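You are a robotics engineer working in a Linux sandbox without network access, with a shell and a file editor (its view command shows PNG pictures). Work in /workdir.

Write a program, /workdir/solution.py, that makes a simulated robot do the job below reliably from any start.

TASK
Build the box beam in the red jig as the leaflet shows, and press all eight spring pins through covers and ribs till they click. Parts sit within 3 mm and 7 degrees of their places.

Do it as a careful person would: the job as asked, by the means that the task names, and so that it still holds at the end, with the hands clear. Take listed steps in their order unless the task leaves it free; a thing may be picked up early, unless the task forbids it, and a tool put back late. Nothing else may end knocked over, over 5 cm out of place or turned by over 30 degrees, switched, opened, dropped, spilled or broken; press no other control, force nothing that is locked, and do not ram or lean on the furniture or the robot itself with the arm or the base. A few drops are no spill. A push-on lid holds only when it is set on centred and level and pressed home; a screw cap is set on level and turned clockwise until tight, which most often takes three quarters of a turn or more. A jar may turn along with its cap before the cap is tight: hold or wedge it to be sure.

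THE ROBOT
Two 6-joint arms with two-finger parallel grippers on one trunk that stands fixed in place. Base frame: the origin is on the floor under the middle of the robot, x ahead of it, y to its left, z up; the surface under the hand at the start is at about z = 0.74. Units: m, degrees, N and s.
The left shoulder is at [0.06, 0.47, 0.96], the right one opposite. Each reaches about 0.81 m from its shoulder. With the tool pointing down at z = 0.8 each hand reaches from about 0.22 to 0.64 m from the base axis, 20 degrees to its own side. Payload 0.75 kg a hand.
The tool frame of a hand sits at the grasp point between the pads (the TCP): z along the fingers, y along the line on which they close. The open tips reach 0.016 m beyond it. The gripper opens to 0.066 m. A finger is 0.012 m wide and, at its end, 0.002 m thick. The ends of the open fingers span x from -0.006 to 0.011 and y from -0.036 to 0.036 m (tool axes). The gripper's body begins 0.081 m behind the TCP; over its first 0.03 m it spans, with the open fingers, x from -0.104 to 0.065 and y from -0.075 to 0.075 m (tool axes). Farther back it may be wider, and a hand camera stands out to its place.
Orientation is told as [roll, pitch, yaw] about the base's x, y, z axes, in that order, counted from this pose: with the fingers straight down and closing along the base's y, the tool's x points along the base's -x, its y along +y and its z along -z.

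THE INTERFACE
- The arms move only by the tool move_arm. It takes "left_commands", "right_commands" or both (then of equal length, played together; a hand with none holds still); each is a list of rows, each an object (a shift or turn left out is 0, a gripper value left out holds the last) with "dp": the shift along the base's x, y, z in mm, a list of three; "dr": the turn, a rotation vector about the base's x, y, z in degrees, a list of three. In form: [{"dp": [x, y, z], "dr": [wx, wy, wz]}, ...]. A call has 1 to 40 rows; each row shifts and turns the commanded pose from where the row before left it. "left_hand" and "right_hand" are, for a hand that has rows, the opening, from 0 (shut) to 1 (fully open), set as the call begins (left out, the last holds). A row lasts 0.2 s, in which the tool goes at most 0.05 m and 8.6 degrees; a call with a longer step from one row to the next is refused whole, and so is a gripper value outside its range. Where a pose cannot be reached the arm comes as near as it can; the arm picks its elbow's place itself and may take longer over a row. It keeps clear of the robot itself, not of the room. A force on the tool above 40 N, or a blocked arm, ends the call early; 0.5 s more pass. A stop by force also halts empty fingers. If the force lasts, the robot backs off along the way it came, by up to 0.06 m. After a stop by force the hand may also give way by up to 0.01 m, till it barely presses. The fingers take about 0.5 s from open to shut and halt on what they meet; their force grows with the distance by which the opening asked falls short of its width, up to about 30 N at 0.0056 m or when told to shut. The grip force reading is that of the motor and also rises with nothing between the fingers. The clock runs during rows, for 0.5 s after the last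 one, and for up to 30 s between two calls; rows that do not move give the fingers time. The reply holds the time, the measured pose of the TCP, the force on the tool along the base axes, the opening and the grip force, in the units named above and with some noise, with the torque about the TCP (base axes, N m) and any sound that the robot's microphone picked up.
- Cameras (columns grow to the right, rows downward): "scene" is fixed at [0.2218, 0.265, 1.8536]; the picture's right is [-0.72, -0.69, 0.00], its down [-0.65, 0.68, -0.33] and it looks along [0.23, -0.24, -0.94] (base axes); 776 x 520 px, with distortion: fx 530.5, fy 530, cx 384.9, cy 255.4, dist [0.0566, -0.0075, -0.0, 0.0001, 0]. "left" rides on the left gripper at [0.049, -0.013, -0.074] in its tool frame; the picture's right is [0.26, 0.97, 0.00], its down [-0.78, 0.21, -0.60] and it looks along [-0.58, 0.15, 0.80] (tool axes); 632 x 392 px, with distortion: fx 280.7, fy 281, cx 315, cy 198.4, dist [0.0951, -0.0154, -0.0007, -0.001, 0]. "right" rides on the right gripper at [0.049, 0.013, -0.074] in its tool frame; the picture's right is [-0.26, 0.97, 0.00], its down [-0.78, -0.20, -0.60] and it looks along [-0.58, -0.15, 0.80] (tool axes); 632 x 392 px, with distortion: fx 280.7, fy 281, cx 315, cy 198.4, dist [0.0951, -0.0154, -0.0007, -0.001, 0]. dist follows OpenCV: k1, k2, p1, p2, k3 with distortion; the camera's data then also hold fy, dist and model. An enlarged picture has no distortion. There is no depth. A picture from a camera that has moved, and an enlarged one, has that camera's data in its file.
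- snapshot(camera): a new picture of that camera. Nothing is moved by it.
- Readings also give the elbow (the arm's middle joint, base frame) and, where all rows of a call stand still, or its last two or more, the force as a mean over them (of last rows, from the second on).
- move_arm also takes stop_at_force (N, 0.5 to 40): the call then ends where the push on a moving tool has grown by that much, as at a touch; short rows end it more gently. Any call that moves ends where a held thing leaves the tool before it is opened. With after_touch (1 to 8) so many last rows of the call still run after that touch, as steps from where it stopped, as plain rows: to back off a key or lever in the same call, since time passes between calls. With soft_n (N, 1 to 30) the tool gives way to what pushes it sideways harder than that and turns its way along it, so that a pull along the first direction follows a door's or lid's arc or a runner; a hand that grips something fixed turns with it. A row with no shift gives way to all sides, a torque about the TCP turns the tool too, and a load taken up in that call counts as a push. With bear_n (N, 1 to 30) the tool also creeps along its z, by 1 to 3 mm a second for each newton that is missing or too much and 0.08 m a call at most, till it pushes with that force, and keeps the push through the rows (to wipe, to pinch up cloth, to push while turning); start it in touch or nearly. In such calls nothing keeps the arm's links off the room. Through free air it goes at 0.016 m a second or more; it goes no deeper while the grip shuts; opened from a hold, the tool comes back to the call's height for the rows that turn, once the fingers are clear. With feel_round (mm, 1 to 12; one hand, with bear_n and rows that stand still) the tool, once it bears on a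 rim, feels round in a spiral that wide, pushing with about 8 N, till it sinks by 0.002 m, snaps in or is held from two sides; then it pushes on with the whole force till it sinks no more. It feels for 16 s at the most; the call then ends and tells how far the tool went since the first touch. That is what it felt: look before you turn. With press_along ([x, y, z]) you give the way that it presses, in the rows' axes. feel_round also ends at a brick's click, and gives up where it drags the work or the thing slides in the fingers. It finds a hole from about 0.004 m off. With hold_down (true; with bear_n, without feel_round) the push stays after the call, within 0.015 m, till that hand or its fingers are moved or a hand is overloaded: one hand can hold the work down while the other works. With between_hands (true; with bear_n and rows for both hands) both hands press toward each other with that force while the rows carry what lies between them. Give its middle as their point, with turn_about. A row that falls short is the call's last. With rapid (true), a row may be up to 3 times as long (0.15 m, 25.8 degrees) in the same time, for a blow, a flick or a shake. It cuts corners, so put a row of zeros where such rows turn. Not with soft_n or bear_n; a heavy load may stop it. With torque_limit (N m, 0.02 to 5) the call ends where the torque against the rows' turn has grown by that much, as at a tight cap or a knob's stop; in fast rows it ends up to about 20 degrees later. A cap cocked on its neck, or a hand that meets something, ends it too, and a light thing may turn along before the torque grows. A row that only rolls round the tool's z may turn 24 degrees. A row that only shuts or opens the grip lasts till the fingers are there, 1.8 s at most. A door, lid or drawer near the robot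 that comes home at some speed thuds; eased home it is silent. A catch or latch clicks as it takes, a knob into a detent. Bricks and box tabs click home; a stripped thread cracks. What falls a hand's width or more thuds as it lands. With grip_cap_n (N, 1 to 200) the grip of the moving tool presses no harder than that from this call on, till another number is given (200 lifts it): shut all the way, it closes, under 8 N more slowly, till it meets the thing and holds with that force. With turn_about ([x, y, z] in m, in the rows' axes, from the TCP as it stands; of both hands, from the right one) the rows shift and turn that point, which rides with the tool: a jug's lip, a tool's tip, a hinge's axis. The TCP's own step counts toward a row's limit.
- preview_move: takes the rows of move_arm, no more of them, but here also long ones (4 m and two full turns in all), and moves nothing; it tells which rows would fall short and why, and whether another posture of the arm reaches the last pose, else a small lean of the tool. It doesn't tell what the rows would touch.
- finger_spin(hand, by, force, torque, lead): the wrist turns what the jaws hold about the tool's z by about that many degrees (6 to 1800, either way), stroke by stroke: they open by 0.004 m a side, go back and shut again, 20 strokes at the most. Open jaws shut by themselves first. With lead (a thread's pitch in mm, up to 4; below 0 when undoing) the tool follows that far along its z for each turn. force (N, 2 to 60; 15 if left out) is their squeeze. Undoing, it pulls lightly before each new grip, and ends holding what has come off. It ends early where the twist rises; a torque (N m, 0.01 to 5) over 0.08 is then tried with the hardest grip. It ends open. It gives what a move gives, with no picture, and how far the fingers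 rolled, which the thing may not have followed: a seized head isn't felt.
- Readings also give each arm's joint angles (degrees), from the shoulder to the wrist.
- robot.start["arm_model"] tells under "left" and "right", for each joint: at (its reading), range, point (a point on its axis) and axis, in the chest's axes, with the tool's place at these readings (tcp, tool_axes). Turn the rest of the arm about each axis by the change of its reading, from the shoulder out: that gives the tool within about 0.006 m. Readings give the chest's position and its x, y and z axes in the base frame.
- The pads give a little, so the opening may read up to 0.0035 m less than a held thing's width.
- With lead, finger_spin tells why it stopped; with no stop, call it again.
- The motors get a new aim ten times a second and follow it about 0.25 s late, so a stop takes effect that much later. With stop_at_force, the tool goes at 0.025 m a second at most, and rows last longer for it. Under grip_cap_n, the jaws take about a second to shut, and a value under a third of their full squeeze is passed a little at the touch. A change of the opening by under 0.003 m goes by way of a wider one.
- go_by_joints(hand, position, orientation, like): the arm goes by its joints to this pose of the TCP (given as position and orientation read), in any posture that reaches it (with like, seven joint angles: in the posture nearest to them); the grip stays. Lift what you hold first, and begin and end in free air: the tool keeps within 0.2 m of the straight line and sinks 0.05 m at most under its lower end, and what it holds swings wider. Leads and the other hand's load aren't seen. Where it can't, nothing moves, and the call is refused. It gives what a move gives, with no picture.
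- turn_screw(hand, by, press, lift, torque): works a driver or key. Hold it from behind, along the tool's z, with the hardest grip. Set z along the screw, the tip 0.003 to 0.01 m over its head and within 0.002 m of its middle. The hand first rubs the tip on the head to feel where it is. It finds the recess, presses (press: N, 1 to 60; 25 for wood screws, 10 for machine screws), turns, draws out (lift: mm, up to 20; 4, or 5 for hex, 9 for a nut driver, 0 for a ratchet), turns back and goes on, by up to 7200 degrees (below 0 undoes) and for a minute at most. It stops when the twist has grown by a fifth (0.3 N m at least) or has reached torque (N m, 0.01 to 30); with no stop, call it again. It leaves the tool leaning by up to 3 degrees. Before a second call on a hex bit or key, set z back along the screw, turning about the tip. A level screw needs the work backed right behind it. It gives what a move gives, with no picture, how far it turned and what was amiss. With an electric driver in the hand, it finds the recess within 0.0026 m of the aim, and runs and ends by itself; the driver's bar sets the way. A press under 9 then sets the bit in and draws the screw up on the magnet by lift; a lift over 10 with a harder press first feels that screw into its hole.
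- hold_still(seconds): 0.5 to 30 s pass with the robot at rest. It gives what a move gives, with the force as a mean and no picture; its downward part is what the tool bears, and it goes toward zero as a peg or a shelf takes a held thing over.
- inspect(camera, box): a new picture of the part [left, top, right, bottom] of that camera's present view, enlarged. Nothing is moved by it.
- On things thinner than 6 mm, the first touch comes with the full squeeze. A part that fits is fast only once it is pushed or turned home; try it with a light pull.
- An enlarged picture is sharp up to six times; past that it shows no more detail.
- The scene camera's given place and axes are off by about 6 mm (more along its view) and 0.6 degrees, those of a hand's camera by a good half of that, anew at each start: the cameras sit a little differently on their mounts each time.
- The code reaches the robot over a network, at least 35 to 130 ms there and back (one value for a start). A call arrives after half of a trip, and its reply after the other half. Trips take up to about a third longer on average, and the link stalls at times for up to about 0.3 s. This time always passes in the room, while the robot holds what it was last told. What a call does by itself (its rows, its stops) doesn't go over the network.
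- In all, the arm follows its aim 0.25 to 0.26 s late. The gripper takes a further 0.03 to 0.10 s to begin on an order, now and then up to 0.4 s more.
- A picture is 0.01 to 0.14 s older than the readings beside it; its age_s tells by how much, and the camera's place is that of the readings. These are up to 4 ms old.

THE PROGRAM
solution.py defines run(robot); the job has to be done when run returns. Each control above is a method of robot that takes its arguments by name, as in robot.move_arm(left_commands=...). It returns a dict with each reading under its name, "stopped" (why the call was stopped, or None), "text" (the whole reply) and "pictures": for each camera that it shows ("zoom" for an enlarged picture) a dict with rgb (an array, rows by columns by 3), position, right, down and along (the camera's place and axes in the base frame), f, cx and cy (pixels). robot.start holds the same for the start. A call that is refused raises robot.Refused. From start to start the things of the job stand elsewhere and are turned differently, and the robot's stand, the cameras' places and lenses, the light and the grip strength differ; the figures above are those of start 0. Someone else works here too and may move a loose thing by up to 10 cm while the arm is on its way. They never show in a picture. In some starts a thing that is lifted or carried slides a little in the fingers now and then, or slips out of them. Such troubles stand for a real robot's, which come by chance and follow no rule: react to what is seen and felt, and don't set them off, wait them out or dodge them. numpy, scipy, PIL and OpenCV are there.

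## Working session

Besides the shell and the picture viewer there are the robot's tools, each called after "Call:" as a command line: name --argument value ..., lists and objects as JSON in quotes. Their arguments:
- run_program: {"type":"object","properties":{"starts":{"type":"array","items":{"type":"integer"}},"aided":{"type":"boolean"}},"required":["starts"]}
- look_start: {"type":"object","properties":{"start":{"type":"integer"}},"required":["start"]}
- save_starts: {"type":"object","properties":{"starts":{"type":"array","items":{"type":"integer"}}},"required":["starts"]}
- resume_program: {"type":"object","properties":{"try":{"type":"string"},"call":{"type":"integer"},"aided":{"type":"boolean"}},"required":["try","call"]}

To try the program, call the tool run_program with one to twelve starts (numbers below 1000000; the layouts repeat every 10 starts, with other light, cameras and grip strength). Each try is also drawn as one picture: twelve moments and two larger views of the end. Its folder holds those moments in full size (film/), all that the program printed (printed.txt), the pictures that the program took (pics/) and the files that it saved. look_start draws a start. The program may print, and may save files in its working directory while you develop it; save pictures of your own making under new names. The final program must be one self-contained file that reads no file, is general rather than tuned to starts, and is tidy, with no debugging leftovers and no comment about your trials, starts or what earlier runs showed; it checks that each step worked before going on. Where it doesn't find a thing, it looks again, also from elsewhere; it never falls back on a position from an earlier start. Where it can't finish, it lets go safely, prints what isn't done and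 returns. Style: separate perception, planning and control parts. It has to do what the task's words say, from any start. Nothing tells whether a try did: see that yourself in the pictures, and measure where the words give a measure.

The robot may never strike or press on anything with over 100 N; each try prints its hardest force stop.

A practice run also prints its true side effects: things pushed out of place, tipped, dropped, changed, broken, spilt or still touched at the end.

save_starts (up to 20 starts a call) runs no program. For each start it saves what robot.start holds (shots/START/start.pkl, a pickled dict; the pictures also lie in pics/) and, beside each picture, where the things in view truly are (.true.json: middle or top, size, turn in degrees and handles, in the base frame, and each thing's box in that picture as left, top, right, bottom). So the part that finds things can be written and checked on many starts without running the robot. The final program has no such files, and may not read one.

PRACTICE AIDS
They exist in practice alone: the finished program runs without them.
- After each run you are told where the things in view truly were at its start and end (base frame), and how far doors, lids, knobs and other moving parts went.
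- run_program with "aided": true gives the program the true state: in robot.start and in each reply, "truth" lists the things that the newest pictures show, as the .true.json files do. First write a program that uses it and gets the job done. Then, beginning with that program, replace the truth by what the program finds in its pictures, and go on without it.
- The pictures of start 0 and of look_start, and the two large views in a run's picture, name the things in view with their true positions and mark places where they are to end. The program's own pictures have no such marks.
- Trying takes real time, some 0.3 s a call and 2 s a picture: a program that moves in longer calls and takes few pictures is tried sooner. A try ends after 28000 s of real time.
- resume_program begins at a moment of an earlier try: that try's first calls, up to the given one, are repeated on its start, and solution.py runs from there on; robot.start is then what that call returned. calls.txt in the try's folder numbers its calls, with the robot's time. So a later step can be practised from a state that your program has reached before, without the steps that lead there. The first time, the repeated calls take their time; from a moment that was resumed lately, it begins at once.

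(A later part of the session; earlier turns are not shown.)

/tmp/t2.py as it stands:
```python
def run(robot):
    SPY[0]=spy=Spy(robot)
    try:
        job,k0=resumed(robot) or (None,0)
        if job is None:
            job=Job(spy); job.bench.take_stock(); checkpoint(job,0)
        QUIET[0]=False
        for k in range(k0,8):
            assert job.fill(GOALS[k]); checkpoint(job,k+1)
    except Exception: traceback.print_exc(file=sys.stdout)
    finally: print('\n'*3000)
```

```bash
cd /workdir && sed -n 268,366p src/e_planning.py
```

```text
            (hand, landed), least = hand_on_table(opening, side, tool), 5.0
            for above in (shifted(landed, rise * Z) for rise in (0, 10, 24)):
                least = min(least, self.room.clearance(hand, above, 5.0))
                if least < 0.2 or own.clearance(hand, above, 3.0) < (1.7 if skewed else 0.8):
                    break
            else:
                shutting = (self.room.clearance(*hand_on_table(part, side, tool), 1) for part in np.arange(opening - 8, width, -8))
                if landed[2, 3] < tool[2, 3] + 9 and all(clearance > 0 for clearance in shutting):
                    choices.append((0.3 * rank + ((5 - least) / 3) ** 2, opening))
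                    if least >= 5:
                        break
        if choices and skewed:
            squared = tool @ inverse(self.grasps[index].tool)
            choices = choices if self.room.clearance(self.kind.shape, squared, 1.0) > 0 else []
        crowding, self.openings[place, index] = min(choices, default=(np.inf, None))
        self.cost[place, index] += crowding
        return False

    def check_best(self, index):
        return self.check(self.cost[:, index].argmin(), index)

    def easiest(self, limit=np.inf):
        """The cheapest grasp that has room, and its cost; that is infinite if none stays under the limit."""
        while True:
            total = self.cost.min(0) + self.own
            index = total.argmin()
            if not total[index] < limit:
                return index, np.inf
            if self.check_best(index):
                return index, total[index]


def takings(models, kind, at, room, failures=0, twisted=True):
    """For each arm, the ways to take a part up from where it lies. Each failure brings other ways to the fore."""
    grasps = GRASPS[kind] + ROUGH_GRASPS.get(kind, [])
    grasps = [grasp for grasp in grasps if at[2, :3] @ grasp.tool[:3, 2] < -0.35] or grasps
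    twists = TWISTS[kind] if twisted and kind in TWISTS else [(0, 0)]
    sources = [Reach(model, kind, grasps, [at], room, SPARES, twists=twists) for model in models]
    for source in sources * (failures > 1):
        source.cost += 3 * np.random.default_rng(failures).random(len(source.grasps))
    for source in sources * (kind is CHANNEL):
        loads = [source.model.linkage.loads(q, kind.weight)[1] for q in source.model.joints(source.tools[0])]
        source.cost += (np.maximum(np.array(loads) + 0.6 - SHOULDER_STRENGTH, 0) / 0.6) ** 2
    return sources


def taking_cost(models, kind, at, room, limit=np.inf):
    return min(source.easiest(limit)[1] for source in takings(models, kind, at, room))


class Move:
    """One carry of a part: who takes it and how, and where it goes: to its goal, onto the table, or to the other hand."""

    def __init__(self, cost, source, index, destination, final=False, taker=None):
        place, grasp = source.cost[:, index].argmin(), source.grasps[index]
        self.cost, self.side = cost, source.model.side
        self.twist, self.taking_cost = source.twists[place], source.cost[place, index]
        self.grasp = Grasp(grasp.tool, grasp.point, grasp.width, 0, grasp.fine and abs(self.twist[1]) < 20, grasp.twist)
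        self.approach = inverse(source.poses[place]) @ source.tools[place, index]
        self.opening, self.destination, self.final, self.taker = source.openings[place, index], destination, final, taker

    def rank(self):
        return self.cost - 2.5 * self.final

    def still_fits(self, model, kind, at, room):
        """Whether the grasp is about as good with the part in this pose; the opening is picked anew."""
        reach = Reach(model, kind, [self.grasp], [at], room, SPARES, twists=[self.twist])
        reach.check(0, 0)
        self.opening = reach.openings[0, 0]
        return reach.cost[0, 0] < self.taking_cost + 2.5


def direct_move(source, goal):
    """Takes the part to its goal in the grasp in which it is picked up; the goal has the source's grasps."""
    while True:
        twists = source.twists[source.cost.argmin(0)]
        total = source.cost.min(0) + goal.cost.min(0) + source.own + 3 * twists.any(1)
        total[~source.fine | (np.abs(twists[:, 1]) > 20)] = np.inf
        index = total.argmin()
        if not np.isfinite(total[index]):
            return None
        if source.check_best(index) and goal.check_best(index):
            return Move(total[index], source, index, goal.poses[goal.cost[:, index].argmin()], final=True)


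def staged_move(source, put, take, goal, spot_costs, limit):
    """Sets the part down where an arm can take it again in a grasp that suits the goal."""
    while True:
        first, second = source.cost.min(0) + source.own / 2 + put.cost, take.cost + goal.cost.min(0) + goal.own
        total = first.min(1) + second.min(1) + spot_costs
        spot = total.argmin()
        if not total[spot] < limit:
            return None
        one, two = first[spot].argmin(), second[spot].argmin()
        if source.check_best(one) and goal.check_best(two) and put.check(spot, one) and take.check(spot, two):
            return Move(total[spot], source, one, put.poses[spot])


def handed_move(source, give, take, goal, spot_costs, limit):
```

```bash
cd /workdir && cat src/h_skills.py
```

```text
# ======================================================================================
# CONTROL: handling the parts
# ======================================================================================

FINGERTIPS = np.array([2.5, 0, 16])
PIN_PROBES = [np.zeros(3)] + [radius * about_z(angle)[:, 0] for radius, angles in
                              ((2.2, (0, 180, 60, 240, 120, 300)), (3.8, (30, 210, 90, 270, 150, 330))) for angle in angles]


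class Hands:
    """Picks parts up, passes them on, sets them down and builds them in. A step that fails raises a Setback."""

    def __init__(self, bench):
        self.bench = bench

    def visit(self, thing, side, approach, opening):
        """Brings a hand near a part that lies about, and takes a close look. Gives the arm and how far the part was off."""
        bench, arm, before = self.bench, self.bench.summon(side), thing.at
        lookout = stand_off(arm.model, shifted(thing.at @ approach, 10 * Z), arm.carried(opening), bench.room())
        arm.travel(lookout, bench.room(), opening)
        view = arm.look()
        for stand in bench.of(PIN_STAND):
            if Room([(stand.kind.shape, stand.at)]).clearance(thing.kind.shape, thing.at, 25) < 25:
                bench.recognise(view, stand)
        if not bench.recognise(view, thing):
            thing.state = "lost"
            bench.refuted.append((thing.kind, thing.at))
            raise Setback(f"the {thing.kind.name} is not where it was")
        thing.sighted = True
        return arm, gap(before, thing.at)

    def reach_down(self, arm, tool, opening, thing, width=0):
        """Brings the fingers down beside a part of some width. If the table would stop one, they close in on the way."""
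        landing = (hand_on_table(opening, arm.side, tool)[1] - tool)[2, 3]
        complaint = f"the fingers don't get down beside the {thing.kind.name}"
        arm.glide(shifted(tool, HOVER * Z), shifted(tool, (landing + 11) * Z), opening=opening)
        arm.lower(tool, FINGERTIPS, (landing + 4, landing * (landing > 3)), 3 + landing * (landing <= 3), complaint)
        if landing > 3:
            arm.grip(min(width + 7, opening))
            arm.lower(tool, FINGERTIPS, (1,), landing + 3, complaint)

    def pick_up(self, thing, move):
        """Takes a part. Leaves it if a close look shows that the planned grasp won't do."""
        arm, surprise = self.visit(thing, move.side, move.approach, move.opening)
        if np.linalg.norm(surprise[3:]) > 30 or not move.still_fits(arm.model, thing.kind, thing.at, self.bench.room(thing)):
            return
        tool = thing.at @ move.approach
        self.reach_down(arm, tool, move.opening, thing, move.grasp.width)
        self.close_on(arm, thing, move.grasp, move.twist.any() or not move.grasp.fine)
        arm.glide(shifted(arm.tool, HOVER * Z))
        self.check_hold(arm, arm.look())

    def push(self, thing, push):
        """Slides a part over the table with the shut fingers."""
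        known, (arm, surprise) = thing.sighted, self.visit(thing, push.side, push.approach, 40)
        if np.linalg.norm(surprise) > (6 if known else 1):
            return
        tool, thing.pushes = thing.at @ push.approach, thing.pushes + 1
        self.reach_down(arm, tool, 0, thing)
        arm.glide(shifted(tool, push.way), free=False)
        arm.step_to(shifted(tool, push.way), FINGERTIPS, 0, free=False)
        arm.glide(shifted(arm.tool, HOVER * Z - 4 * unit(push.way)), free=False)
        thing.at, thing.state, thing.failures, thing.sighted = push.outcome, "loose", 0, False
        self.bench.survey()

    def close_on(self, arm, thing, grasp, any_hold=False):
        """Shuts the fingers on a part, which turns and shifts it to lie square between them.

        They shut gently at first on a pin, which a hard pinch in the wrong place would shoot away.
        Any hold may be kept on a part that is hard to get at: it serves to bring the part to a better place.
        """
        opening, in_hand = arm.opening, inverse(arm.tool) @ thing.at
        for force in (5, 9) * (thing.kind is PIN):
            if arm.width > grasp.width + 3:
                arm.grip(0, force)
        sound = thing.kind is not PIN or 0.9 * grasp.width < arm.width < grasp.width + 3
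        if sound:
            arm.grip(0)
        width = arm.width
        if not (sound and grasp.matches(width)):
            if any_hold and arm.holds_something():
                arm.hold(thing, in_hand, Grasp(grasp.tool, grasp.point, width, fine=False))
            else:
                arm.grip(opening)
            raise Setback(f"the fingers shut to {width:.0f} mm on the {thing.kind.name}")
        closing, pinched = in_hand[:3, :3] @ grasp.tool[:3, 1], carry(in_hand, grasp.point)
        square = turn(unit(np.cross(closing, Y)) * angle_between(closing, Y))
        arm.hold(thing, pose(pinched * [1, 0, 1], square) @ shifted(in_hand, -pinched), grasp)

    def check_hold(self, arm, view):
        """Sees how the part sits in the fingers now; tells how far it has slid or swung."""
        thing = arm.load
        spreads = [thing.slip_doubt(arm.tool, *slip) for slip in ((0.6, 0.8, 0.6), (3, 6, 2), (8, 25, 4))]
        screens = [(other.kind.shape, other.at) for other in self.bench.of(None, "set")]
        fit = likeliest_fit([view], thing.kind, arm.tool @ thing.in_hand, spreads, screens)
        if not (fit.shows(thing.kind) and arm.holds_something()):
            raise Setback(f"the {thing.kind.name} is not seen in the fingers")
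        slide = gap(arm.tool @ thing.in_hand, fit.at)
        thing.at, thing.in_hand = fit.at, inverse(arm.tool) @ fit.at
        return max(np.linalg.norm(slide[:3]), np.linalg.norm(slide[3:]))

    def let_go(self, arm, state):
        """Opens the fingers as far as there is room, and lifts the hand off the part."""
        thing, room = arm.load, self.bench.room()
        thing.at, thing.state, arm.load = arm.tool @ thing.in_hand, state, None
        openings = [min(thing.grasp.width + spare, FULL_OPENING) for spare in SPARES + (4,)]
        roomy = [opening for opening in openings if all(
            room.clearance(hand_shape(opening, arm.side), shifted(arm.tool, rise * Z), 2) > 1.5 for rise in (0, 10, 24))]
        arm.grip((roomy + openings[-1:])[0])
        self.withdraw(arm)

    def withdraw(self, arm):
        above = raised(arm.model, shifted(arm.tool, HOVER * Z), np.zeros((1, 3)), 0)
        arm.glide(above, stand_off(arm.model, above, arm.carried(), self.bench.room(), 25))

    def set_down(self, arm, destination):
        """Puts the held part on the table. Keeps it if it turns out to have slipped far."""
        thing = arm.load
        arm.travel(shifted(destination @ inverse(thing.in_hand), HOVER * Z), self.bench.room())
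        if self.check_hold(arm, arm.look()) > 5:
            return
        tool, point = destination @ inverse(thing.in_hand), thing.kind.middle(thing.in_hand)
        arm.glide(shifted(tool, 22 * Z), shifted(tool, 9 * Z))
        arm.step_to(tool, point, 3)
        arm.step_to(tool, point, -1, free=False)
        self.let_go(arm, "loose")
        thing.at = shifted(destination, (thing.kind.middle(thing.at) - thing.kind.middle(destination)) * [1, 1, 0])
        thing.failures = 0

    def discard(self, arm):
        """Lowers a part onto free table, however it sits in the fingers, and lets it go."""
        tool = dropping_tool(arm.model, self.bench.room(), self.bench.table_edge)
        arm.travel(shifted(tool, 75 * Z), self.bench.room())
        for height in range(66, 0, -7):
            arm.step_to(tool, FINGERTIPS, height, free=False)
            if arm.height(tool, FINGERTIPS) > height + 3.5:
                break
        self.let_go(arm, "lost")

    def back_off(self, arm):
        """After a setback: lifts the hand clear, and sees whether it still holds its part."""
        if arm.load and not arm.holds_something():
            arm.load.at, arm.load.state, arm.load = arm.tool @ arm.load.in_hand, "lost", None
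        arm.glide(raised(arm.model, arm.tool, np.zeros((1, 3)), arm.tool[2, 3] + 45), free=False)
        if arm.load:
            try:
                self.check_hold(arm, arm.look())
            except Setback:
                self.discard(arm)

    def hand_over(self, giver, move):
        """Holds the part out; the other hand looks at it, comes along its fingers and takes it."""
        bench, thing, taker = self.bench, giver.load, self.bench.other(giver)
        giver.travel(move.destination @ inverse(thing.in_hand), bench.room())
        self.check_hold(giver, giver.look())
        tool, opening = thing.at @ move.taker.approach, min(thing.grasp.width + 16, FULL_OPENING)
        taker.travel(shifted(tool, -90 * tool[:3, 2]), bench.room_for(taker), move.taker.opening)
        try:
            taker.glide(shifted(tool, -45 * tool[:3, 2]))
            fit = fit_shape([taker.look()], thing.kind.shape, thing.at, doubt(3, 1), [(fingers_shape(giver.width), giver.tool)])
            if fit.support < 0.35:
                raise Setback(f"the {taker.side} hand doesn't see the {thing.kind.name} that is held out")
            thing.at, tool = fit.at, fit.at @ move.taker.approach
            taker.glide(shifted(tool, -25 * tool[:3, 2]), tool)
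            taker.nudge(taker.miss(tool, 16 * Z))
            self.close_on(taker, thing, move.taker.grasp)
            giver.load = None
            giver.grip(opening)
        finally:
            idle = taker if giver.load else giver
            idle.glide(shifted(idle.tool, -90 * idle.tool[:3, 2]))
            bench.park(idle)
        self.check_hold(taker, taker.look())

    def look_across(self, holder, destination):
        """The other hand looks at a part that is held over its place, from a side that the holder's camera lacks.

        Gives the pose to aim at, which makes up for what the holder's camera has got wrong.
        """
        bench, thing, other = self.bench, holder.load, self.bench.other(holder)
        tool = best_view(other.model, thing.kind.middle(thing.at), (240, 300, 380), bench.room_for(other),
                         lambda sight: 5 * (1 - abs(sight @ holder.tool[:3, 1])))
        if tool is None:
            return destination
        other.travel(tool, bench.room_for(other), FULL_OPENING)
        holder.take(other.reply)
        thing.at = holder.tool @ thing.in_hand
        view = bench.true_up(other.look(), destination)
        close = other.look(view.box_round(thing.kind.shape, thing.at, 3))
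        close.camera = view.camera
        bench.park(other)
        slip, sight = thing.slip_doubt(holder.tool, 4, 8, 1.0), np.r_[unit(thing.at[:3, 3] - close.camera[:3, 3]), 0, 0, 0]
        spread = slip + doubt(0.6, 0.3) + 9 * np.outer(sight, sight)
        fit = fit_shape([close], thing.kind.shape, thing.at, spread, [(fingers_shape(holder.width), holder.tool)])
        if not fit.shows(thing.kind):
            return destination
        return destination @ inverse(nudged(thing.at, slip @ np.linalg.solve(spread, gap(thing.at, fit.at)))) @ thing.at

    def aim_at(self, arm, aim, leeway=4.0):
        """Looks at the held part and at the beam; gives a pose in the beam as this arm has to aim at it."""
        view = arm.look()
        if self.check_hold(arm, view) > leeway:
            raise Setback(f"the {arm.load.kind.name} has slid in the fingers")
        return self.bench.seen_place(view, aim)

    def build_in(self, arm, goal, destination):
        """Puts the held part in its place. Keeps it if it turns out to have slipped far."""
        bench, thing = self.bench, arm.load
        above = shifted(destination @ inverse(thing.in_hand), (goal.rise + 10) * Z)
        arm.travel(stand_off(arm.model, above, arm.carried(), bench.room(), 25), bench.room())
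        view = arm.look()
        if self.check_hold(arm, view) > 5:
            return
        place, aim, arm.sounds = bench.seen_place(view, destination), destination, []
        if thing.kind is BAFFLE or thing.kind is not CHANNEL and thing.failures % 2:
            aim = self.look_across(arm, destination)
        {COVER: self.slip_in, PIN: self.plug_in}.get(thing.kind, self.lower_in)(arm, goal, place @ inverse(destination) @ aim, aim)
        self.let_go(arm, "perched")
        self.check_set(arm, thing, destination)

    def lower_in(self, arm, goal, place, aim):
        """Lowers a channel, rib or baffle between its guides, which take it the last bit of the way."""
        thing = arm.load
        arm.line_up(place @ inverse(thing.in_hand), thing.in_hand[:3, 3], goal.rise + 3, 3.0 if thing.kind is CHANNEL else 1.0)
        tool, foot = self.aim_at(arm, aim) @ inverse(thing.in_hand), thing.in_hand[:3, 3]
        for height, leeway in ((13, 4), (10, 4), (0, 11.5)) if thing.kind is CHANNEL else ((36, 3.5), (27, 4), (21, 4), (17, 4), (8, 3.5), (0, 8)):
            if arm.height(tool, foot) > height + 1:
                arm.step_to(tool, foot, height, free=False)
            for force in (5, 8, 11):
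                if arm.height(tool, foot) > height + leeway:
                    arm.press(force)
                    self.aim_at(arm, aim)
                    tool = shifted(tool, -arm.miss(tool, foot) * [1, 1, 0])
            if arm.height(tool, foot) > height + leeway:
                raise Setback(f"the {thing.kind.name} is held up, {arm.height(tool, foot):.0f} mm short")

    def slip_in(self, arm, goal, place, aim):
        """A cover has no lead-in. It goes in askew and leans on the farther baffle, then on the far wall.

        That way the shoulder keeps turning one way, and the sagging arm is pushed into the corner, not out of it.
        """
        thing, away = arm.load, aim[:3, 3] - arm.linkage.shoulder
        far_end, far_side = (unit(axis * [1, 1, 0]) * np.sign(axis @ away) for axis in aim[:3, :2].T)

        def askew(along, across, pitch, roll):
            step = np.r_[along * far_end + across * far_side, np.cross(Z, pitch * far_end + roll * far_side)]
            return nudged(place, step) @ inverse(thing.in_hand)

        arm.line_up(askew(-3, -3, 5, 0), thing.in_hand[:3, 3], 40, 1.5)
        place, foot = self.aim_at(arm, aim), thing.in_hand[:3, 3]
        arm.lower(askew(-3, -3, 5, 0), foot, (34, 29), 2.5, "the cover doesn't get past the first baffle")
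        arm.lower(askew(0.8, -3, 5, 0), foot, (25, 19), 2.5, "the cover doesn't get past the second baffle")
        arm.glide(shifted(askew(0, -3, 0, 6), 13 * Z), free=False)
        place, foot = self.aim_at(arm, aim), thing.in_hand[:3, 3]
        arm.lower(askew(0, -3, 0, 6), foot, (9.5, 6), 1.8, "the cover doesn't get past the far wall")
        arm.lower(askew(0, 3.5, 0, 6), foot, (4.5, 2.5), 3.5, "the cover doesn't get down on the ribs")

    def plug_in(self, arm, goal, place, aim):
        """Probes for the hole with the pin's tip, then presses the pin in."""
        thing, surface = arm.load, goal.rise
        for offset in PIN_PROBES[:7 + 6 * (thing.failures > 1)]:
            arm.line_up(shifted(place, offset) @ inverse(thing.in_hand), thing.in_hand[:3, 3], goal.rise + 4, 0.8)
            place = self.aim_at(arm, aim)
            probe, tip = shifted(place, offset) @ inverse(thing.in_hand), thing.in_hand[:3, 3]
            arm.step_to(probe, tip, goal.rise + 1)
            arm.step_to(probe, tip, goal.rise - 3, free=False)
            arm.press(4)
            surface = max(surface, arm.height(probe, tip))
            if arm.height(probe, tip) < surface - 2.7:
                self.aim_at(arm, aim)
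                return self.press_in(arm, probe, tip, (8, 11, 14, 17))
        raise Setback("the pin doesn't find its hole")

    def press_in(self, arm, home, point, forces):
        """Bears down on a pin ever harder, till it snaps or a point of the tool has passed its place in the home pose."""
        begin = arm.miss(home, point)
        for force in forces:
            if "snap" in arm.sounds or arm.height(home, point) < -2:
                break
            if np.linalg.norm((arm.miss(home, point) - begin)[:2]) > 4:
                raise Setback("the pin slides aside")
            arm.press(force)
        arm.press(0)

    def press_home(self, thing, destination):
        """Pinches the plunger of a pin that stands in its hole, and bears down on its collar."""
        bench = self.bench
        move = pressing_move([arm.model for arm in bench.arms], destination, bench.room(thing))
        if move is None:
            raise Setback("no hand gets at the standing pin")
        arm, standing = bench.summon(move.side), thing.at[2, 3] - destination[2, 3]
        above = shifted(destination @ move.approach, (standing + 10) * Z)
        arm.travel(stand_off(arm.model, above, arm.carried(move.opening), bench.room(), 25), bench.room(), move.opening)
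        home, point = bench.seen_place(arm.look(), destination) @ move.approach, carry(inverse(move.approach), move.grasp.point)
        arm.line_up(home, point, standing + 10, 1.2)
        arm.lower(home, point, (standing + 5, standing + 1.5), 3, "the fingers don't get down beside the plunger")
        arm.sounds = []
        arm.grip(0)
        try:
            self.press_in(arm, home, point, (8, 11, 14, 17, 20, 24))
        finally:
            arm.grip(move.opening)
        self.withdraw(arm)
        self.check_set(arm, thing, destination)

    def check_set(self, arm, thing, destination):
        """Looks from two sides, or three if in doubt, whether a part that was let go sits in its place."""
        bench, kind = self.bench, thing.kind
        snapped = kind is PIN and "snap" in arm.sounds
        views = [] if snapped else [bench.true_up(arm.look(), destination)]
        for _ in range(0 if snapped else 2):
            view = bench.look_at(kind.middle(destination), 45, views)
            views += [bench.true_up(view, destination)] if view else []
            fit = likeliest_fit(views, kind, destination, [doubt(0.6, 0.8), doubt(3, 5), doubt(8, 15)], bench.shapes(thing))
            if fit.shows(kind) and kind.agree(fit.at, destination):
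                break
        if snapped or fit.shows(kind) and kind.agree(fit.at, destination):
            thing.at, thing.state = fit.at if kind is CHANNEL else destination, "set"
        elif fit.shows(kind):
            thing.at = fit.at
            raise Setback(f"the {kind.name} isn't home")
        else:
            thing.state = "lost"
            raise Setback(f"the {kind.name} is not seen in its place")
```

```bash
cd /workdir && cat src/g_cell.py
```

```text
# ======================================================================================
# CONTROL: what is known of the table, and how the robot looks for it
# ======================================================================================

SURVEYED = np.array([200, -680]), np.array([900, 680])
SEARCHED = [np.array([x, side * y, TABLE]) for side in (-1, 1) for x, y in ((400, 110), (650, 110), (720, 350), (560, 520), (400, 350))]


class Thing:
    """A thing on the bench. It is loose on the table, held, set in the beam, perched on the beam, fixed, or lost."""

    def __init__(self, kind, at, state="loose"):
        self.kind, self.at, self.state = kind, at, state
        self.in_hand, self.grasp, self.failures, self.pushes, self.sighted = None, None, 0, 0, False

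    def lies(self):
        return self.state not in ("held", "lost")

    def held_grasp(self):
        return Grasp(inverse(self.in_hand), self.grasp.point, self.grasp.width, 0, self.grasp.fine)

    def slip_doubt(self, tool, slide, swing, side):
        """Doubt about a held part, which may slide and swing between the pads, but only a little across them."""
        lever = -(tool @ self.in_hand)[:3, :3] @ self.grasp.point
        return doubt((slide, side / 3 + 0.1, slide), (side, swing, side), tool, lever)


def covered(view, things):
    """The pixels that these things take up."""
    taken = np.zeros(view.seen.shape, bool)
    for thing in filter(Thing.lies, things):
        rim = 1 if thing.state == "loose" else 7
        taken |= cv2.dilate(silhouette(view, thing.kind.shape, thing.at), np.ones((rim, rim))) > 0
    return taken


class Bench:
    """The two arms, the cameras, and the things that they have found."""

    def __init__(self, robot):
        self.robot = robot
        self.arms = [Arm(robot, "left"), Arm(robot, "right")]
        self.things, self.table_edge, self.refuted = [], 290.0, []
        self.scene = View(robot.start["pictures"]["scene"])

    def of(self, kind, *states):
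        """The things of a kind, or of any if it is None, that are in one of the states, or in any if none is named."""
        return [thing for thing in self.things if kind in (None, thing.kind) and thing.state in (states or (thing.state,))]

    def shapes(self, *left_out):
        return [(thing.kind.shape, thing.at) for thing in self.things if thing not in left_out and thing.lies()]

    def obstacles(self, *left_out):
        return self.shapes(*left_out) + [(PLATFORM, np.eye(4))]

    def room(self, *left_out):
        return Room(self.obstacles(*left_out))

    def other(self, arm):
        return self.arms[arm is self.arms[0]]

    def room_for(self, arm):
        other = self.other(arm)
        return Room(self.obstacles() + [(shape, other.tool @ at) for shape, at in other.carried()])

    def park(self, *arms):
        for arm in arms:
            arm.park(self.room_for(arm))

    def summon(self, side):
        """The arm of that side, once the other is out of its way."""
        arm = self.arms[side == "right"]
        self.park(self.other(arm))
        return arm

    def look_at(self, target, slope, earlier_views=()):
        """A hand's picture of a place from about that many degrees above the table, and from a new side if it can be."""
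        sights = [unit(target - view.camera[:3, 3]) for view in earlier_views]

        def dislike(sight):
            return ((90 - angle_between(sight, -Z) - slope) / 20) ** 2 + sum(max(4 - angle_between(sight, s) / 10, 0) for s in sights)

        for arm in sorted(self.arms, key=lambda arm: np.linalg.norm(target - arm.linkage.shoulder) + 250 * arm.parked):
            tool = best_view(arm.model, target, (170, 230, 310), self.room(), dislike)
            if tool is not None:
                self.summon(arm.side).travel(tool, self.room(), FULL_OPENING)
                return arm.look()
        return None

    def recognise(self, view, thing):
        """Takes the pose of a thing that lies about from a hand's picture; tells whether it was there."""
        kind, screens = thing.kind, self.shapes(thing)
        if thing.state == "perched":
            fit = likeliest_fit([view], kind, thing.at, [doubt(1, 1.5), doubt(3, 6)], screens)
        else:
            fit = resting_fit(view, kind, thing.at, screens)
        if fit.shows(kind):
            thing.at = kind.tidy(fit.at)
        doubtful = not fit.shows(kind) or thing.state == "loose" and buried(kind, fit.at, screens) > 4
        return kind in PLATES and doubtful and self.find_leaning(view, thing, kind.middle(thing.at), 70) or fit.shows(kind)

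    def seen_place(self, view, place):
        """Where a pose in the beam lies for this picture's arm, going by the jig and by what is built."""
        marks = [thing for thing in self.of(JIG) + self.of(None, "set") if thing.kind is not PIN]
        screens = [(thing.kind.shape, thing.at) for thing in self.of(None, "held", "loose", "perched") + self.of(PIN, "set")]
        beam = joined([(thing.kind.shape, inverse(place) @ thing.at) for thing in marks])
        fit = fit_shape([view], beam, place, doubt(1.5, 0.3), screens)
        return fit.at if fit.shows(JIG) else place

    def true_up(self, view, place):
        """The view, with its camera moved so that the beam round that place is seen where it is."""
        view.camera = place @ inverse(self.seen_place(view, place)) @ view.camera
        return view

    def scene_views(self, low, high):
        """Enlarged pictures of the scene camera that cover a patch of the table."""
        grid = np.stack(np.meshgrid(*(np.arange(a, b, 20.0) for a, b in zip(low, high)), [TABLE]), -1).reshape(-1, 3)
        pixels = self.scene.project(grid)
        pixels = pixels[self.scene.shows(pixels)]
        distance = np.linalg.norm(np.median(grid, axis=0) - self.scene.camera[:3, 3])
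        size = self.scene.size * min(0.8 * self.scene.f / distance, 1.0)
        views = []
        while len(pixels):
            corner = np.clip(pixels[pixels[:, 0].argmin()] - 20, 0, None)
            corner[1] = pixels[pixels[:, 0] < corner[0] + size[0] - 20, 1].min() - 20
            corner = np.clip(corner, 0, self.scene.size - size)
            box = np.r_[corner, corner + size].astype(int).tolist()
            views.append(View(self.robot.inspect(camera="scene", box=box)["pictures"]["zoom"], self.scene.camera))
            inner = np.where(corner > 0, corner + 8, -1), np.where(corner + size < self.scene.size - 1, corner + size - 8, 1e4)
            pixels = pixels[~((pixels > inner[0]) & (pixels < inner[1])).all(1)]
        return views

    def calibrate(self, jig):
        """Each hand looks at the jig and at its own fingers from several sides. Gives the jig's true pose."""
        calibration = Calibration([arm.model for arm in self.arms], jig)
        for arm in self.arms:
            outward = 1 if arm.side == "left" else -1
            for tilt, swing, roll, opening in ((5, 0, 0, 66), (25, -40, -60, 50), (35, 0, -140, 66),
                                               (45, 25, 120, 36), (20, 45, 70, 66), (30, -35, 160, 50)):
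                target = calibration.jig()[:3, 3] + 50 * outward * Y
                tool = viewpoint(arm.model, target, 230, tilt, outward * swing, outward * roll)
                arm.travel(tool, self.room(), opening)
                view = arm.look()
                camera, view.camera, view.screens = view.camera, np.eye(4), []
                fit = fit_shape([view], fingers_shape(arm.width), arm.model.told_fingers, doubt(4.5, 0.35))
                if fit.support > 0.5:
                    calibration.see_fingers(arm.model, fit)
                view.camera, view.screens = arm.model.camera(arm.q), [(fingers_shape(arm.width), arm.tool)]
                fit = fit_shape([view], JIG.shape, calibration.jig(), calibration.expected_doubt(arm.model, arm.q), tries=10)
                if fit.support > 0.5:
                    calibration.see_jig(arm.model, arm.q, inverse(view.camera) @ fit.at, fit.spread)
            self.park(arm)
        return calibration.jig()

    def close_views(self, places):
        """The hands' pictures of some places on the table, each with its place; they are taken only when asked for."""
        for place in places:
            view = self.look_at(np.r_[place[:2], TABLE], 70)
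            if view is not None:
                yield view, place

    def find_jig(self, top):
        """The jig's rough pose: in this top view or, failing that, in a picture of a hand's camera."""
        for view in itertools.chain([top], (from_above(view, place, 300) for view, place in self.close_views(SEARCHED))):
            for fit in find_resting(view, self.unexplained(view, colour_masks(view), JIG), JIG):
                return fit.at
        raise Setback("the jig is not to be seen")

    def take_stock(self):
        """Finds the jig, calibrates arms and scene camera on it, and finds everything else."""
        self.park(*self.arms)
        views = self.scene_views(*SURVEYED)
        top = top_view(views, *SURVEYED, 0.8)
        self.add_leaflet(top, colour_masks(top))
        rough_jig = self.find_jig(top)
        seen = fit_shape([top], JIG.shape, rough_jig, doubt((8, 8, 12), (0.1, 0.1, 1))).at
        jig = self.calibrate(rough_jig)
        self.scene.camera = shifted(self.scene.camera, (TABLE - seen[2, 3]) * Z)
        self.scene.camera = jig @ inverse(level_pose((*seen[:2, 3], TABLE), yaw_of(seen))) @ self.scene.camera
        for view in views:
            view.camera = self.scene.camera
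        self.things = []
        self.first_survey(top_view(views, *SURVEYED, 0.8), jig)
        self.search()

    def add_leaflet(self, top, masks):
        leaflet = find_leaflet(top, masks)
        if leaflet is not None:
            self.things.append(Thing(LEAFLET, leaflet, "fixed"))

    def unexplained(self, view, masks, kind):
        """The pixels of a kind's colour that no known thing takes up. Things may lie on the jig, and pins on anything."""
        others = self.of(LEAFLET) + self.of(PIN) if kind is PIN else [thing for thing in self.things if thing.kind is not JIG]
        return masks[kind.colour] & ~covered(view, others)

    def first_survey(self, top, jig):
        masks = colour_masks(top)
        self.table_edge = find_table_edge(top)
        self.add_leaflet(top, masks)
        self.things.append(Thing(JIG, jig, "fixed"))
        for fit in find_resting(top, self.unexplained(top, masks, PIN_STAND), PIN_STAND)[:1]:
            self.things.append(Thing(PIN_STAND, fit.at, "fixed"))
        for fit in find_resting(top, self.unexplained(top, masks, FULL_RACK), FULL_RACK)[:1]:
            self.things += [Thing(RACK, fit.at, "fixed")] + [Thing(BAFFLE, fit.at @ slot) for slot in RACK_SLOTS]
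        for kind in (CHANNEL, RIB, BAFFLE, COVER, PIN):
            self.things += [Thing(kind, np.eye(4), "lost") for _ in range(kind.count - len(self.of(kind)))]
        self.find_lost(top, masks)

    def find_lost(self, view, masks, refuted=()):
        """Gives the lost things the places at which the picture shows things of their kind, but for refuted ones.

        A thing keeps the pose that a hand's camera has found if the picture agrees with it.
        """
        for kind in (CHANNEL, RIB, BAFFLE, COVER, PIN):
            for rests in (kind.rests[:1], kind.rests[1:]):
                if not (rests and self.of(kind, "lost")):
                    continue
                for fit in find_resting(view, self.unexplained(view, masks, kind), kind, rests, self.shapes()):
                    lost = self.of(kind, "lost")
                    taken = [at for other, at in refuted if other is kind] + [thing.at for thing in self.of(kind) if thing.lies()]
                    if lost and fit.merit > (0.38 if kind is PIN else 0.52) and not any(kind.overlap(fit.at, at) for at in taken):
                        thing = min(lost, key=lambda thing: np.linalg.norm(kind.middle(thing.at) - kind.middle(fit.at)))
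                        thing.state, thing.sighted = "loose", thing.sighted and kind.resemble(thing.at, fit.at)
                        thing.at = thing.at if thing.sighted else kind.tidy(fit.at)

    def find_leaning(self, view, thing, place, reach):
        """Tries poses other than its rests for a thing: near its last one, and where its colour is left over round a place."""
        kind, screens, top = thing.kind, self.shapes(thing), from_above(view, place, reach)
        others = [other for other in self.of(kind) + self.of(LEAFLET) + self.of(RACK) if other is not thing]
        guesses = kind.flips(thing.at) + colour_guesses(top, colour_masks(top)[kind.colour] & ~covered(top, others), kind)
        fit = max((leaning_fit(view, kind, guess, screens) for guess in guesses), key=lambda fit: fit.merit)
        taken = any(kind.overlap(fit.at, other.at) for other in others if other.kind is kind and other.lies())
        if fit.merit > 0.48 and fit.points > 60 and not taken:
            thing.at, thing.state, thing.sighted = fit.at, "loose" if kind.lies_flat(fit.at) else "perched", True
            return True
        return False

    def survey(self):
        """Finds the loose things anew, but for the baffles, which stand nearly edge-on to the scene camera."""
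        self.park(*self.arms)
        top = top_view(self.scene_views(*SURVEYED), *SURVEYED, 0.8)
        for thing in self.of(None, "loose"):
            if thing.kind is not BAFFLE:
                thing.state = "lost"
        self.find_lost(top, colour_masks(top), self.refuted)
        self.search()

    def search(self):
        """Looks for the lost things with the hands' cameras: where they were last seen, then all over the table."""
        traces = [thing.kind.middle(thing.at) for thing in self.of(None, "lost") if thing.at[2, 3] > TABLE - 10]
        for view, place in self.close_views(itertools.takewhile(lambda _: self.of(None, "lost"), traces + SEARCHED)):
            top = from_above(view, place, 200)
            self.find_lost(top, colour_masks(top))
            for thing in self.of(None, "lost"):
                if thing.kind in PLATES:
                    self.find_leaning(view, thing, place, 200)
```

```bash
cd /workdir && ls runs/041_start50 | head -50; cat dev/tail.py dev/t2.py dev/ck.py; cat dev/part.sh dev/brief.sh
```

```text
calls.txt
ck_1034.pkl
ck_1085.pkl
ck_196.pkl
ck_226.pkl
ck_279.pkl
ck_305.pkl
ck_347.pkl
ck_378.pkl
ck_410.pkl
ck_458.pkl
ck_591.pkl
ck_704.pkl
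ck_71.pkl
ck_745.pkl
ck_793.pkl
ck_856.pkl
ck_931.pkl
ck_960.pkl
film
film.png
fits.pkl
moves.pkl
pics
printed.txt
solution.py
v073.jpg
v075.jpg
v096.jpg
v098.jpg
v1000.jpg
v1010.jpg
v1023.jpg
v1027.jpg
v1039.jpg
v1046.jpg
v1048.jpg
v1058.jpg
v1065.jpg
v1068.jpg
v1075.jpg
v1079.jpg
v120.jpg
v122.jpg
v143.jpg
v148.jpg
v151.jpg
v153.jpg
v176.jpg
v182.jpg
# ---------------- development only ----------------
import pickle,time,traceback,sys,os,io
np.set_printoptions(precision=2,suppress=True,linewidth=170)
class Spy:
    def __init__(s,robot,n=0): s._r=robot; s.n=n; s.start=robot.start; s.Refused=robot.Refused; s.last=robot.start; s.truth=None
    def __getattr__(s,name):
        f=getattr(s._r,name)
        def call(**k):
            r=f(**k); s.n+=1; s.last=r if 'time' in r else s.last
            if r.get('truth'): s.truth=r['truth']
            extra=[l for l in r['text'].splitlines() if 'stops so far' not in l and any(w in l.lower() for w in ('heard','sound','click','thud','stop','short','felt','sank'))]
            if extra: print('   [%d] %s: %s'%(s.n,name,' / '.join(extra)[:400]))
            return r
        return call
G=globals(); SPY=[None]; QUIET=[True]; KEEP=[False]; VIEWS=[]
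NAMED={k:v for k,v in G.items() if isinstance(v,(Kind,type))}
NAMED.update({k+'.shape':v.shape for k,v in list(NAMED.items()) if isinstance(v,Kind)}); NAMED.update({'goal%d'%i:g for i,g in enumerate(GOALS)})
IDS={id(v):k for k,v in NAMED.items()}
class P(pickle.Pickler):
    def persistent_id(s,o): return 'robot' if o is SPY[0] else IDS.get(id(o))
class U(pickle.Unpickler):
    def persistent_load(s,k): return SPY[0] if k=='robot' else NAMED[k]
def checkpoint(job,k):
    for a in job.bench.arms: a.reply={x:v for x,v in a.reply.items() if x!='pictures'}
    P(open('ck_%d.pkl'%SPY[0].n,'wb')).dump((job,k)); print('=== checkpoint call %d (goal %s) t=%.0f cpu=%.0f'%(SPY[0].n,k,SPY[0].last['time'],time.process_time()))
def overlay(view,items,scale=1,img=None):
    im=cv2.resize(view.rgb[:,:,::-1],None,fx=scale,fy=scale,interpolation=cv2.INTER_CUBIC).copy() if img is None else img
    for shape,at,*rest in items:
        t=Trace(view,shape,at,rest[0] if rest else (),count=2000)
        if not len(t.points): continue
        px,n,_=t.linearise(at); off,st=t.match(px,n,1.5)
        for p,o,s in zip(px,off,st):
            c=(0,255,0) if s>0.3 and abs(o)<1.3 else (0,0,255)
            q=((p+0.5)*scale-0.5).round().astype(int); im[q[1],q[0]]=c
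            if scale>1: im[q[1]:q[1]+2,q[0]:q[0]+2]=c
    return im
_fit=fit_shape; _lik=likeliest_fit; IM={}; HOLD=[]
def f1(v): return '['+' '.join('%.1f'%x for x in v)+']'
def draw(view,shape,at,screens):
    n=SPY[0].n
    if view.size[0]<800:
        IM[n]=overlay(view,[(shape,at,screens)],2,IM.get(n)); cv2.imwrite('v%03d.jpg'%n,IM[n],[1,80])
        for m in [m for m in IM if m!=n]: del IM[m]
def keep(who,name,views,shape,guess,spread,screens,at):
    if KEEP[0]: P(open('fits.pkl','ab')).dump((SPY[0].n,who,name,[(cv2.imencode('.jpg',v.rgb,[1,97])[1],v.f,v.middle,v.camera,v.screens) for v in views],shape,guess,spread,screens,at))
def true_off(kind,at):
    T=[1000*np.array(t['centre']) for t in (SPY[0].truth or []) if kind.name in t['name'] and 'centre' in t]
    if not T: return ''
    d=min((kind.middle(at)-t for t in T),key=np.linalg.norm)
    return ' TRUE'+f1(d) if np.linalg.norm(d)<40 else ''
def likeliest_fit(views,kind,guess,spreads,screens=()):
    HOLD.clear(); fit=_lik(views,kind,guess,spreads,screens); who=sys._getframe(1).f_code.co_name
    print('   [%d] %s #%d %s d %s%s'%(SPY[0].n,who.replace('check_',''),HOLD.index(fit),' '.join('%.2f/%.2f'%(f.support,f.firmness) for f in HOLD),f1(gap(guess,fit.at)),true_off(kind,fit.at)))
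    draw(views[-1],kind.shape,fit.at,screens); keep(who,kind.name,views,kind.shape,guess,spreads,screens,fit.at)
    return fit
def fit_shape(views,shape,guess,spread,screens=(),tries=6):
    fit=_fit(views,shape,guess,spread,screens,tries); who=sys._getframe(1).f_code.co_name
    if who=='<genexpr>' or who=='<listcomp>': who=sys._getframe(2).f_code.co_name
    if who=='likeliest_fit': HOLD.append(fit)
    elif not QUIET[0] and who not in('best_resting_fit','leaning_fit'):
        name=IDS.get(id(shape),'beam').split('.')[0]
        print('   [%d] %s %.2f/%.2f n%d d %s%s'%(SPY[0].n,who,fit.support,fit.firmness,fit.points,f1(gap(guess,fit.at)),true_off(G[name],fit.at) if name in G else ''))
        draw(views[0],shape,fit.at,screens); keep(who,name,views,shape,guess,spread,screens,fit.at)
    return fit
def trace(cls,name,say):
    f=getattr(cls,name)
    def g(s,*a,**k):
        r=f(s,*a,**k)
        if not QUIET[0]: print(say(s,r,*a,**k))
        return r
    setattr(cls,name,g)
def before(cls,name,say):
    f=getattr(cls,name)
    def g(s,*a,**k):
        print(say(s,*a,**k)); return f(s,*a,**k)
    setattr(cls,name,g)
def tilt(t): return 't%.0f%s'%(angle_between(t[:3,2],-Z),'H' if t[2,0]>0 else 'L')
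trace(Arm,'step_to',lambda s,r,goal,point,height,free=True,**k:'   [%d] step h%.0f %s rot %.1f'%(SPY[0].n,height,f1(-s.miss(goal,point)),np.linalg.norm(gap(goal,s.tool)[3:])))
trace(Arm,'glide',lambda s,r,*t,**k:'   [%d] glide %s'%(SPY[0].n,f1(gap(t[-1],s.tool))))
trace(Arm,'grip',lambda s,r,o,*a:'   [%d] grip %s -> %.1f force %.1f'%(SPY[0].n,o,s.width,s.reading('grasp_force')))
before(Hands,'pick_up',lambda s,th,m:'PICK %s %s by %s %s o%s w%s sk%s cost %.1f final %s'%(th.kind.name,th.kind.middle(th.at).round(),m.side,tilt(th.at@m.approach),m.opening,m.grasp.width,m.twist,m.cost,m.final))
before(Hands,'set_down',lambda s,a,d:'SET DOWN %s %s'%(d[:3,3].round(),tilt(d@inverse(a.load.in_hand))))
before(Hands,'hand_over',lambda s,a,m:'HAND OVER %s %s %s'%(m.destination[:3,3].round(),tilt(m.destination@inverse(a.load.in_hand)),tilt(m.destination@m.taker.approach)))
before(Hands,'build_in',lambda s,a,g,d:'BUILD IN %s %s by %s %s bend %.0f'%(g.kind.name,g.in_channel[:3,3],a.side,tilt(d@inverse(a.load.in_hand)),a.model.joints(d@inverse(a.load.in_hand))[2]-a.linkage.crook))
_send=Arm.send
def send(s,commands,*a,**k):
    q0,aim0,c0=s.q.copy(),s.aim.copy(),s.command.copy()
    try: return _send(s,commands,*a,**k)
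    finally:
        pickle.dump(dict(n=SPY[0].n,side=s.side,who=sys._getframe(1).f_code.co_name,q0=q0,aim0=aim0,c0=c0,commands=np.array(commands),c1=s.command,aim=s.aim,q=s.q,payload=s.payload,astray=s.astray,free=sys._getframe(1).f_locals.get('free',True),
                         F=s.reading('ft_force'),M=s.reading('moment'),terms=s.slack.terms.copy(),raw=s.reading('joint angles')),open('moves.pkl','ab')) if KEEP[0] else 0
Arm.send=send
def resumed(robot):
    """resume_program: the checkpoint is named in /workdir/dev/resume.txt"""
    if robot.start['time']<1: return None
    path=open('/workdir/dev/resume.txt').read().strip(); SPY[0].n=int(path.split('_')[-1][:-4])
    return U(open(path,'rb')).load()
trace(Bench,'survey',lambda s,r:'SURVEY '+' '.join('%s%s%s'%(t.kind.name[:3],t.kind.middle(t.at).round().astype(int),'LOST' if t.state=='lost' else '') for t in s.things if t.state in('loose','lost')))
trace(Arm,'press',lambda s,r,f:'   [%d] press %d at %s F %s w %.1f'%(SPY[0].n,f,f1(s.tool[:3,3]),f1(s.reading('ft_force')),s.width))
before(Hands,'push',lambda s,th,p:'PUSH %s %s by %s %s way %s'%(th.kind.name,th.kind.middle(th.at).round(),p.side,tilt(th.at@p.approach),p.way.round()))
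before(Hands,'discard',lambda s,a:'DISCARD %s'%a.load.kind.name)
before(Hands,'press_home',lambda s,th,d:'PRESS HOME %s'%f1(gap(d,th.at)))
trace(Bench,'look_at',lambda s,r,t,*a:'   [%d] look_at %s %s'%(SPY[0].n,t.round(),'none' if r is None else 'from %s'%(r.camera[:3,3]-t).round()))
_search=Bench.search
def search(s):
    if s.of(None,'lost'): print('SEARCH',[t.kind.name for t in s.of(None,'lost')])
    return _search(s)
Bench.search=search
_setback=Setback.__init__
def sb(s,*a): print('!! [%d] %s'%(SPY[0].n,str(a[0])[:150])); _setback(s,*a)
Setback.__init__=sb
trace(Bench,'find_leaning',lambda s,r,v,th,*a:'   [%d] LEANING %s %s %s %s %s'%(SPY[0].n,th.kind.name,r,th.state,f1(th.kind.middle(th.at)),f1(th.at[2,:3])))
SETBACKS_PER_GOAL=7; KEEP[0]=True
def run(robot):
    SPY[0]=spy=Spy(robot); t0=time.time()
    try:
        job,k0=resumed(robot) or (None,0)
        if job is None:
            job=Job(spy); job.bench.take_stock(); print(' '.join('%s%s%s'%(t.kind.name[:3],t.kind.middle(t.at).round().astype(int),'LOST' if t.state=='lost' else '') for t in job.bench.things)); checkpoint(job,0)
        QUIET[0]=False
        for k in range(k0,18):
            if not job.fill(GOALS[k]): break
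            checkpoint(job,k+1)
        job.leave()
        print('RESULT',18-len(job.open_goals()),'calls',spy.n,'real %.0f'%(time.time()-t0))
    except Exception: traceback.print_exc(file=sys.stdout)
    finally: print('\n'*3000)
from vis import *
exec(open('/workdir/dev/tail.py').read())
SPY[0]=object()
def ck(path): return U(open('/workdir/runs/'+path,'rb')).load()[0]
def fits(run):
    f=open('/workdir/runs/%s/fits.pkl'%run,'rb'); out=[]
    while True:
        try: n,who,name,vs,shape,guess,spread,screens,at=U(f).load()
        except EOFError: return out
        views=[]
        for png,fo,mid,cam,scr in vs:
            v=View(dict(f=fo,cx=mid[0],cy=mid[1],rgb=cv2.imdecode(png,1)),cam); v.screens=scr; views.append(v)
        out.append(dict(n=n,who=who,name=name,view=v,views=views,shape=shape,guess=guess,spread=spread,screens=screens,at=at))
#!/bin/bash
# part.sh run from to : log lines between two call numbers
awk -v a=$2 -v b=$3 '{ if (match($0,/\[[0-9]+\] /) && RSTART<6) n=substr($0,RSTART+1,RLENGTH-3)+0; if (n>=a && n<=b && NF) print }' /workdir/runs/$1/printed.txt | sed 's/  */ /g; s/\[ /[/g; s/-0\.0/0/g; s/ 0\.0/ 0/g' | cut -c1-${4:-170}
#!/bin/bash
# brief.sh [run]: setbacks and results
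cd /workdir/runs; d=${1:-$(ls -d [0-9]* | tail -1)}; for x in ${d%%_*}*; do echo "## $x"; awk '/^=== checkpoint/{g=$6} /^!!|^RESULT|^DISCARD|^PUSH|^PRESS HOME|^SEARCH|thud|Error|^  File/{print "g" g, $0}' $x/printed.txt | sed 's/  */ /g; s/\[ /[/g; s/; the commanded.*//; s/(the readings.*//' | cut -c1-170; done
```

```bash
cd /workdir && grep -n 'PUSH\|^PICK\|SURVEY\|^!!\|checkpoint' runs/041_start50/printed.txt | sed 's/  */ /g' | cut -c1-330 | head -70
```

```text
3:=== checkpoint call 71 (goal 0) t=226 cpu=14
4:PUSH pin [635. 47. 747.] by left t43H way [ 10. -12. 0.]
7:PUSH pin [637. 47. 746.] by left t43H way [ 10. -12. 0.]
16:SURVEY baf[600 348 779] baf[600 388 779] baf[601 428 779] cha[422 64 762] rib[447 262 759] rib[508 555 759] rib[493 151 759] rib[342 298 759] cov[ 470 -159 748] cov[ 355 -180 748] pin[ 416 -265 746] pin[ 601 -306 746] pin[332 208 747] pin[372 -98 747] pin[644 38 747] pin[ 479 -276 747] pin[ 637 -222 746] pin[477 44 747]
17:PUSH pin [644. 38. 747.] by left t49L way [18. 19. 0.]
20:PUSH pin [646. 37. 746.] by left t49L way [15. 7. 0.]
31:SURVEY baf[600 348 779] baf[600 388 779] baf[601 428 779] cha[422 64 762] rib[447 262 759] rib[508 555 759] rib[493 151 759] rib[340 298 759] cov[ 470 -159 748] cov[ 355 -180 748] pin[ 416 -265 746] pin[ 601 -306 746] pin[332 208 746] pin[372 -98 747] pin[656 44 747] pin[ 479 -276 747] pin[ 637 -222 746] pin[477 44 747]
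32:PUSH pin [656. 44. 747.] by left t49L way [16. 2. 0.]
35:PUSH pin [656. 43. 746.] by left t49L way [ 4. -15. 0.]
44:SURVEY baf[600 348 779] baf[600 388 779] baf[601 428 779] cha[422 64 762] rib[447 262 759] rib[508 555 759] rib[493 151 759] rib[342 298 759] cov[ 470 -159 748] cov[ 355 -180 748] pin[ 416 -265 746] pin[ 601 -306 746] pin[332 208 747] pin[372 -98 747] pin[661 37 746] pin[ 479 -276 747] pin[ 637 -222 746] pin[477 44 747]
45:PUSH pin [661. 37. 746.] by left t49L way [ 7. 15. 0.]
48:PUSH pin [ 637. -222. 746.] by right t22L way [ -4. -16. 0.]
52:PUSH pin [ 641. -219. 746.] by right t22H way [ -8. -14. 0.]
56:PUSH pin [ 639. -225. 746.] by right t22H way [ -7. -15. 0.]
68:SURVEY baf[600 348 779] baf[600 388 779] baf[601 428 779] cha[422 64 762] rib[447 262 759] rib[508 555 759] rib[493 151 759] rib[340 298 759] cov[ 470 -159 748] cov[ 355 -180 748] pin[ 416 -265 746] pin[ 601 -306 746] pin[331 208 747] pin[372 -98 747] pin[663 36 746] pin[ 479 -276 747] pin[ 635 -227 746] pin[477 44 747]
69:PICK channel [422. 64. 762.] by left t36L o66.0 w54 sk[0 0] cost 0.1 final True
94:=== checkpoint call 196 (goal 1) t=534 cpu=81
95:PICK rib [508. 555. 759.] by left t25L o38 w18 sk[0 0] cost 0.0 final True
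129:=== checkpoint call 226 (goal 2) t=593 cpu=87
130:PICK rib [340. 298. 759.] by left t15H o38 w18 sk[0 0] cost 0.0 final True
163:!! [251] the rib is held up, 13 mm short
192:=== checkpoint call 279 (goal 3) t=688 cpu=95
193:PICK rib [493. 151. 759.] by left t25L o38 w18 sk[0 0] cost 2.1 final True
224:=== checkpoint call 305 (goal 4) t=740 cpu=102
225:PICK rib [447. 262. 759.] by left t15H o38 w18 sk[0 0] cost 1.7 final False
243:PICK rib [359. -0. 759.] by left t42L o38 w18 sk[0 0] cost 1.7 final True
274:=== checkpoint call 347 (goal 5) t=830 cpu=114
275:PICK baffle [600. 348. 779.] by left t15L o22 w2 sk[0 0] cost 0.0 final True
305:=== checkpoint call 378 (goal 6) t=892 cpu=121
306:PICK baffle [600. 388. 779.] by left t25L o22 w2 sk[0 0] cost 0.4 final True
336:=== checkpoint call 410 (goal 7) t=962 cpu=127
337:PICK baffle [601. 428. 779.] by left t25L o22 w2 sk[0 0] cost 1.3 final False
382:=== checkpoint call 458 (goal 8) t=1078 cpu=135
383:PICK cover [ 355. -180. 748.] by right t42L o35 w15 sk[0 0] cost 0.2 final False
398:PICK cover [374. 89. 748.] by left t37L o35 w15 sk[0 0] cost 0.0 final True
433:PICK cover [559. 174. 798.] by left t32L o35 w15 sk[0 0] cost 0.2 final True
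468:PICK cover [559. 174. 798.] by left t32L o35 w15 sk[0 0] cost 0.2 final True
490:!! [561] the cover has slid in the fingers
522:=== checkpoint call 591 (goal 9) t=1356 cpu=162
523:PICK cover [ 470. -159. 748.] by right t42L o35 w15 sk[0 0] cost 1.3 final False
538:PICK cover [374. 90. 748.] by left t42L o35 w15 sk[0 0] cost 1.1 final True
573:PICK cover [559. 46. 798.] by left t42L o27 w15 sk[0 0] cost 1.6 final True
607:PICK cover [559. 46. 798.] by left t42L o27 w15 sk[0 0] cost 1.6 final True
641:=== checkpoint call 704 (goal 10) t=1599 cpu=190
642:PICK pin [331. 208. 747.] by left t39H o32 w12 sk[0 0] cost 1.5 final True
689:=== checkpoint call 745 (goal 11) t=1666 cpu=196
690:PICK pin [ 416. -265. 746.] by right t18H o32 w12 sk[0 0] cost 1.2 final False
707:PICK pin [416. -22. 746.] by left t40H o32 w12 sk[0 0] cost 1.2 final True
737:=== checkpoint call 793 (goal 12) t=1782 cpu=205
738:PICK pin [372. -98. 747.] by right t18H o32 w12 sk[0 0] cost 0.3 final False
755:PICK pin [416. -23. 746.] by left t40H o32 w12 sk[0 0] cost 0.3 final True
802:=== checkpoint call 856 (goal 13) t=1913 cpu=213
803:PICK pin [ 479. -276. 747.] by right t18H o32 w12 sk[0 0] cost 0.0 final False
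820:PICK pin [394. -88. 746.] by left t40H o32 w12 sk[0 0] cost 0.0 final True
880:=== checkpoint call 931 (goal 14) t=2057 cpu=220
881:PICK pin [477. 44. 747.] by right t39H o32 w12 sk[0 0] cost 2.6 final True
911:=== checkpoint call 960 (goal 15) t=2121 cpu=223
912:PICK pin [ 601. -306. 746.] by right t3L o32 w12 sk[0 0] cost 1.4 final False
929:PICK pin [372. -23. 746.] by left t40H o32 w12 sk[0 0] cost 1.2 final True
991:=== checkpoint call 1034 (goal 16) t=2247 cpu=227
992:PICK pin [ 635. -227. 746.] by right t15L o65.0 w45.0 sk[0 0] cost 1.5 final False
1010:PICK pin [351. 1. 746.] by left t40H o32 w12 sk[0 0] cost 0.0 final True
1043:=== checkpoint call 1085 (goal 17) t=2360 cpu=230
1044:!! [1085] no hand gets at the pin
1047:SURVEY pin[663 36 746]
1048:!! [1098] no hand gets at the pin
1050:SURVEY pin[663 36 746]
1051:!! [1108] no hand gets at the pin
1053:SURVEY pin[663 36 746]
1054:!! [1118] no hand gets at the pin
```

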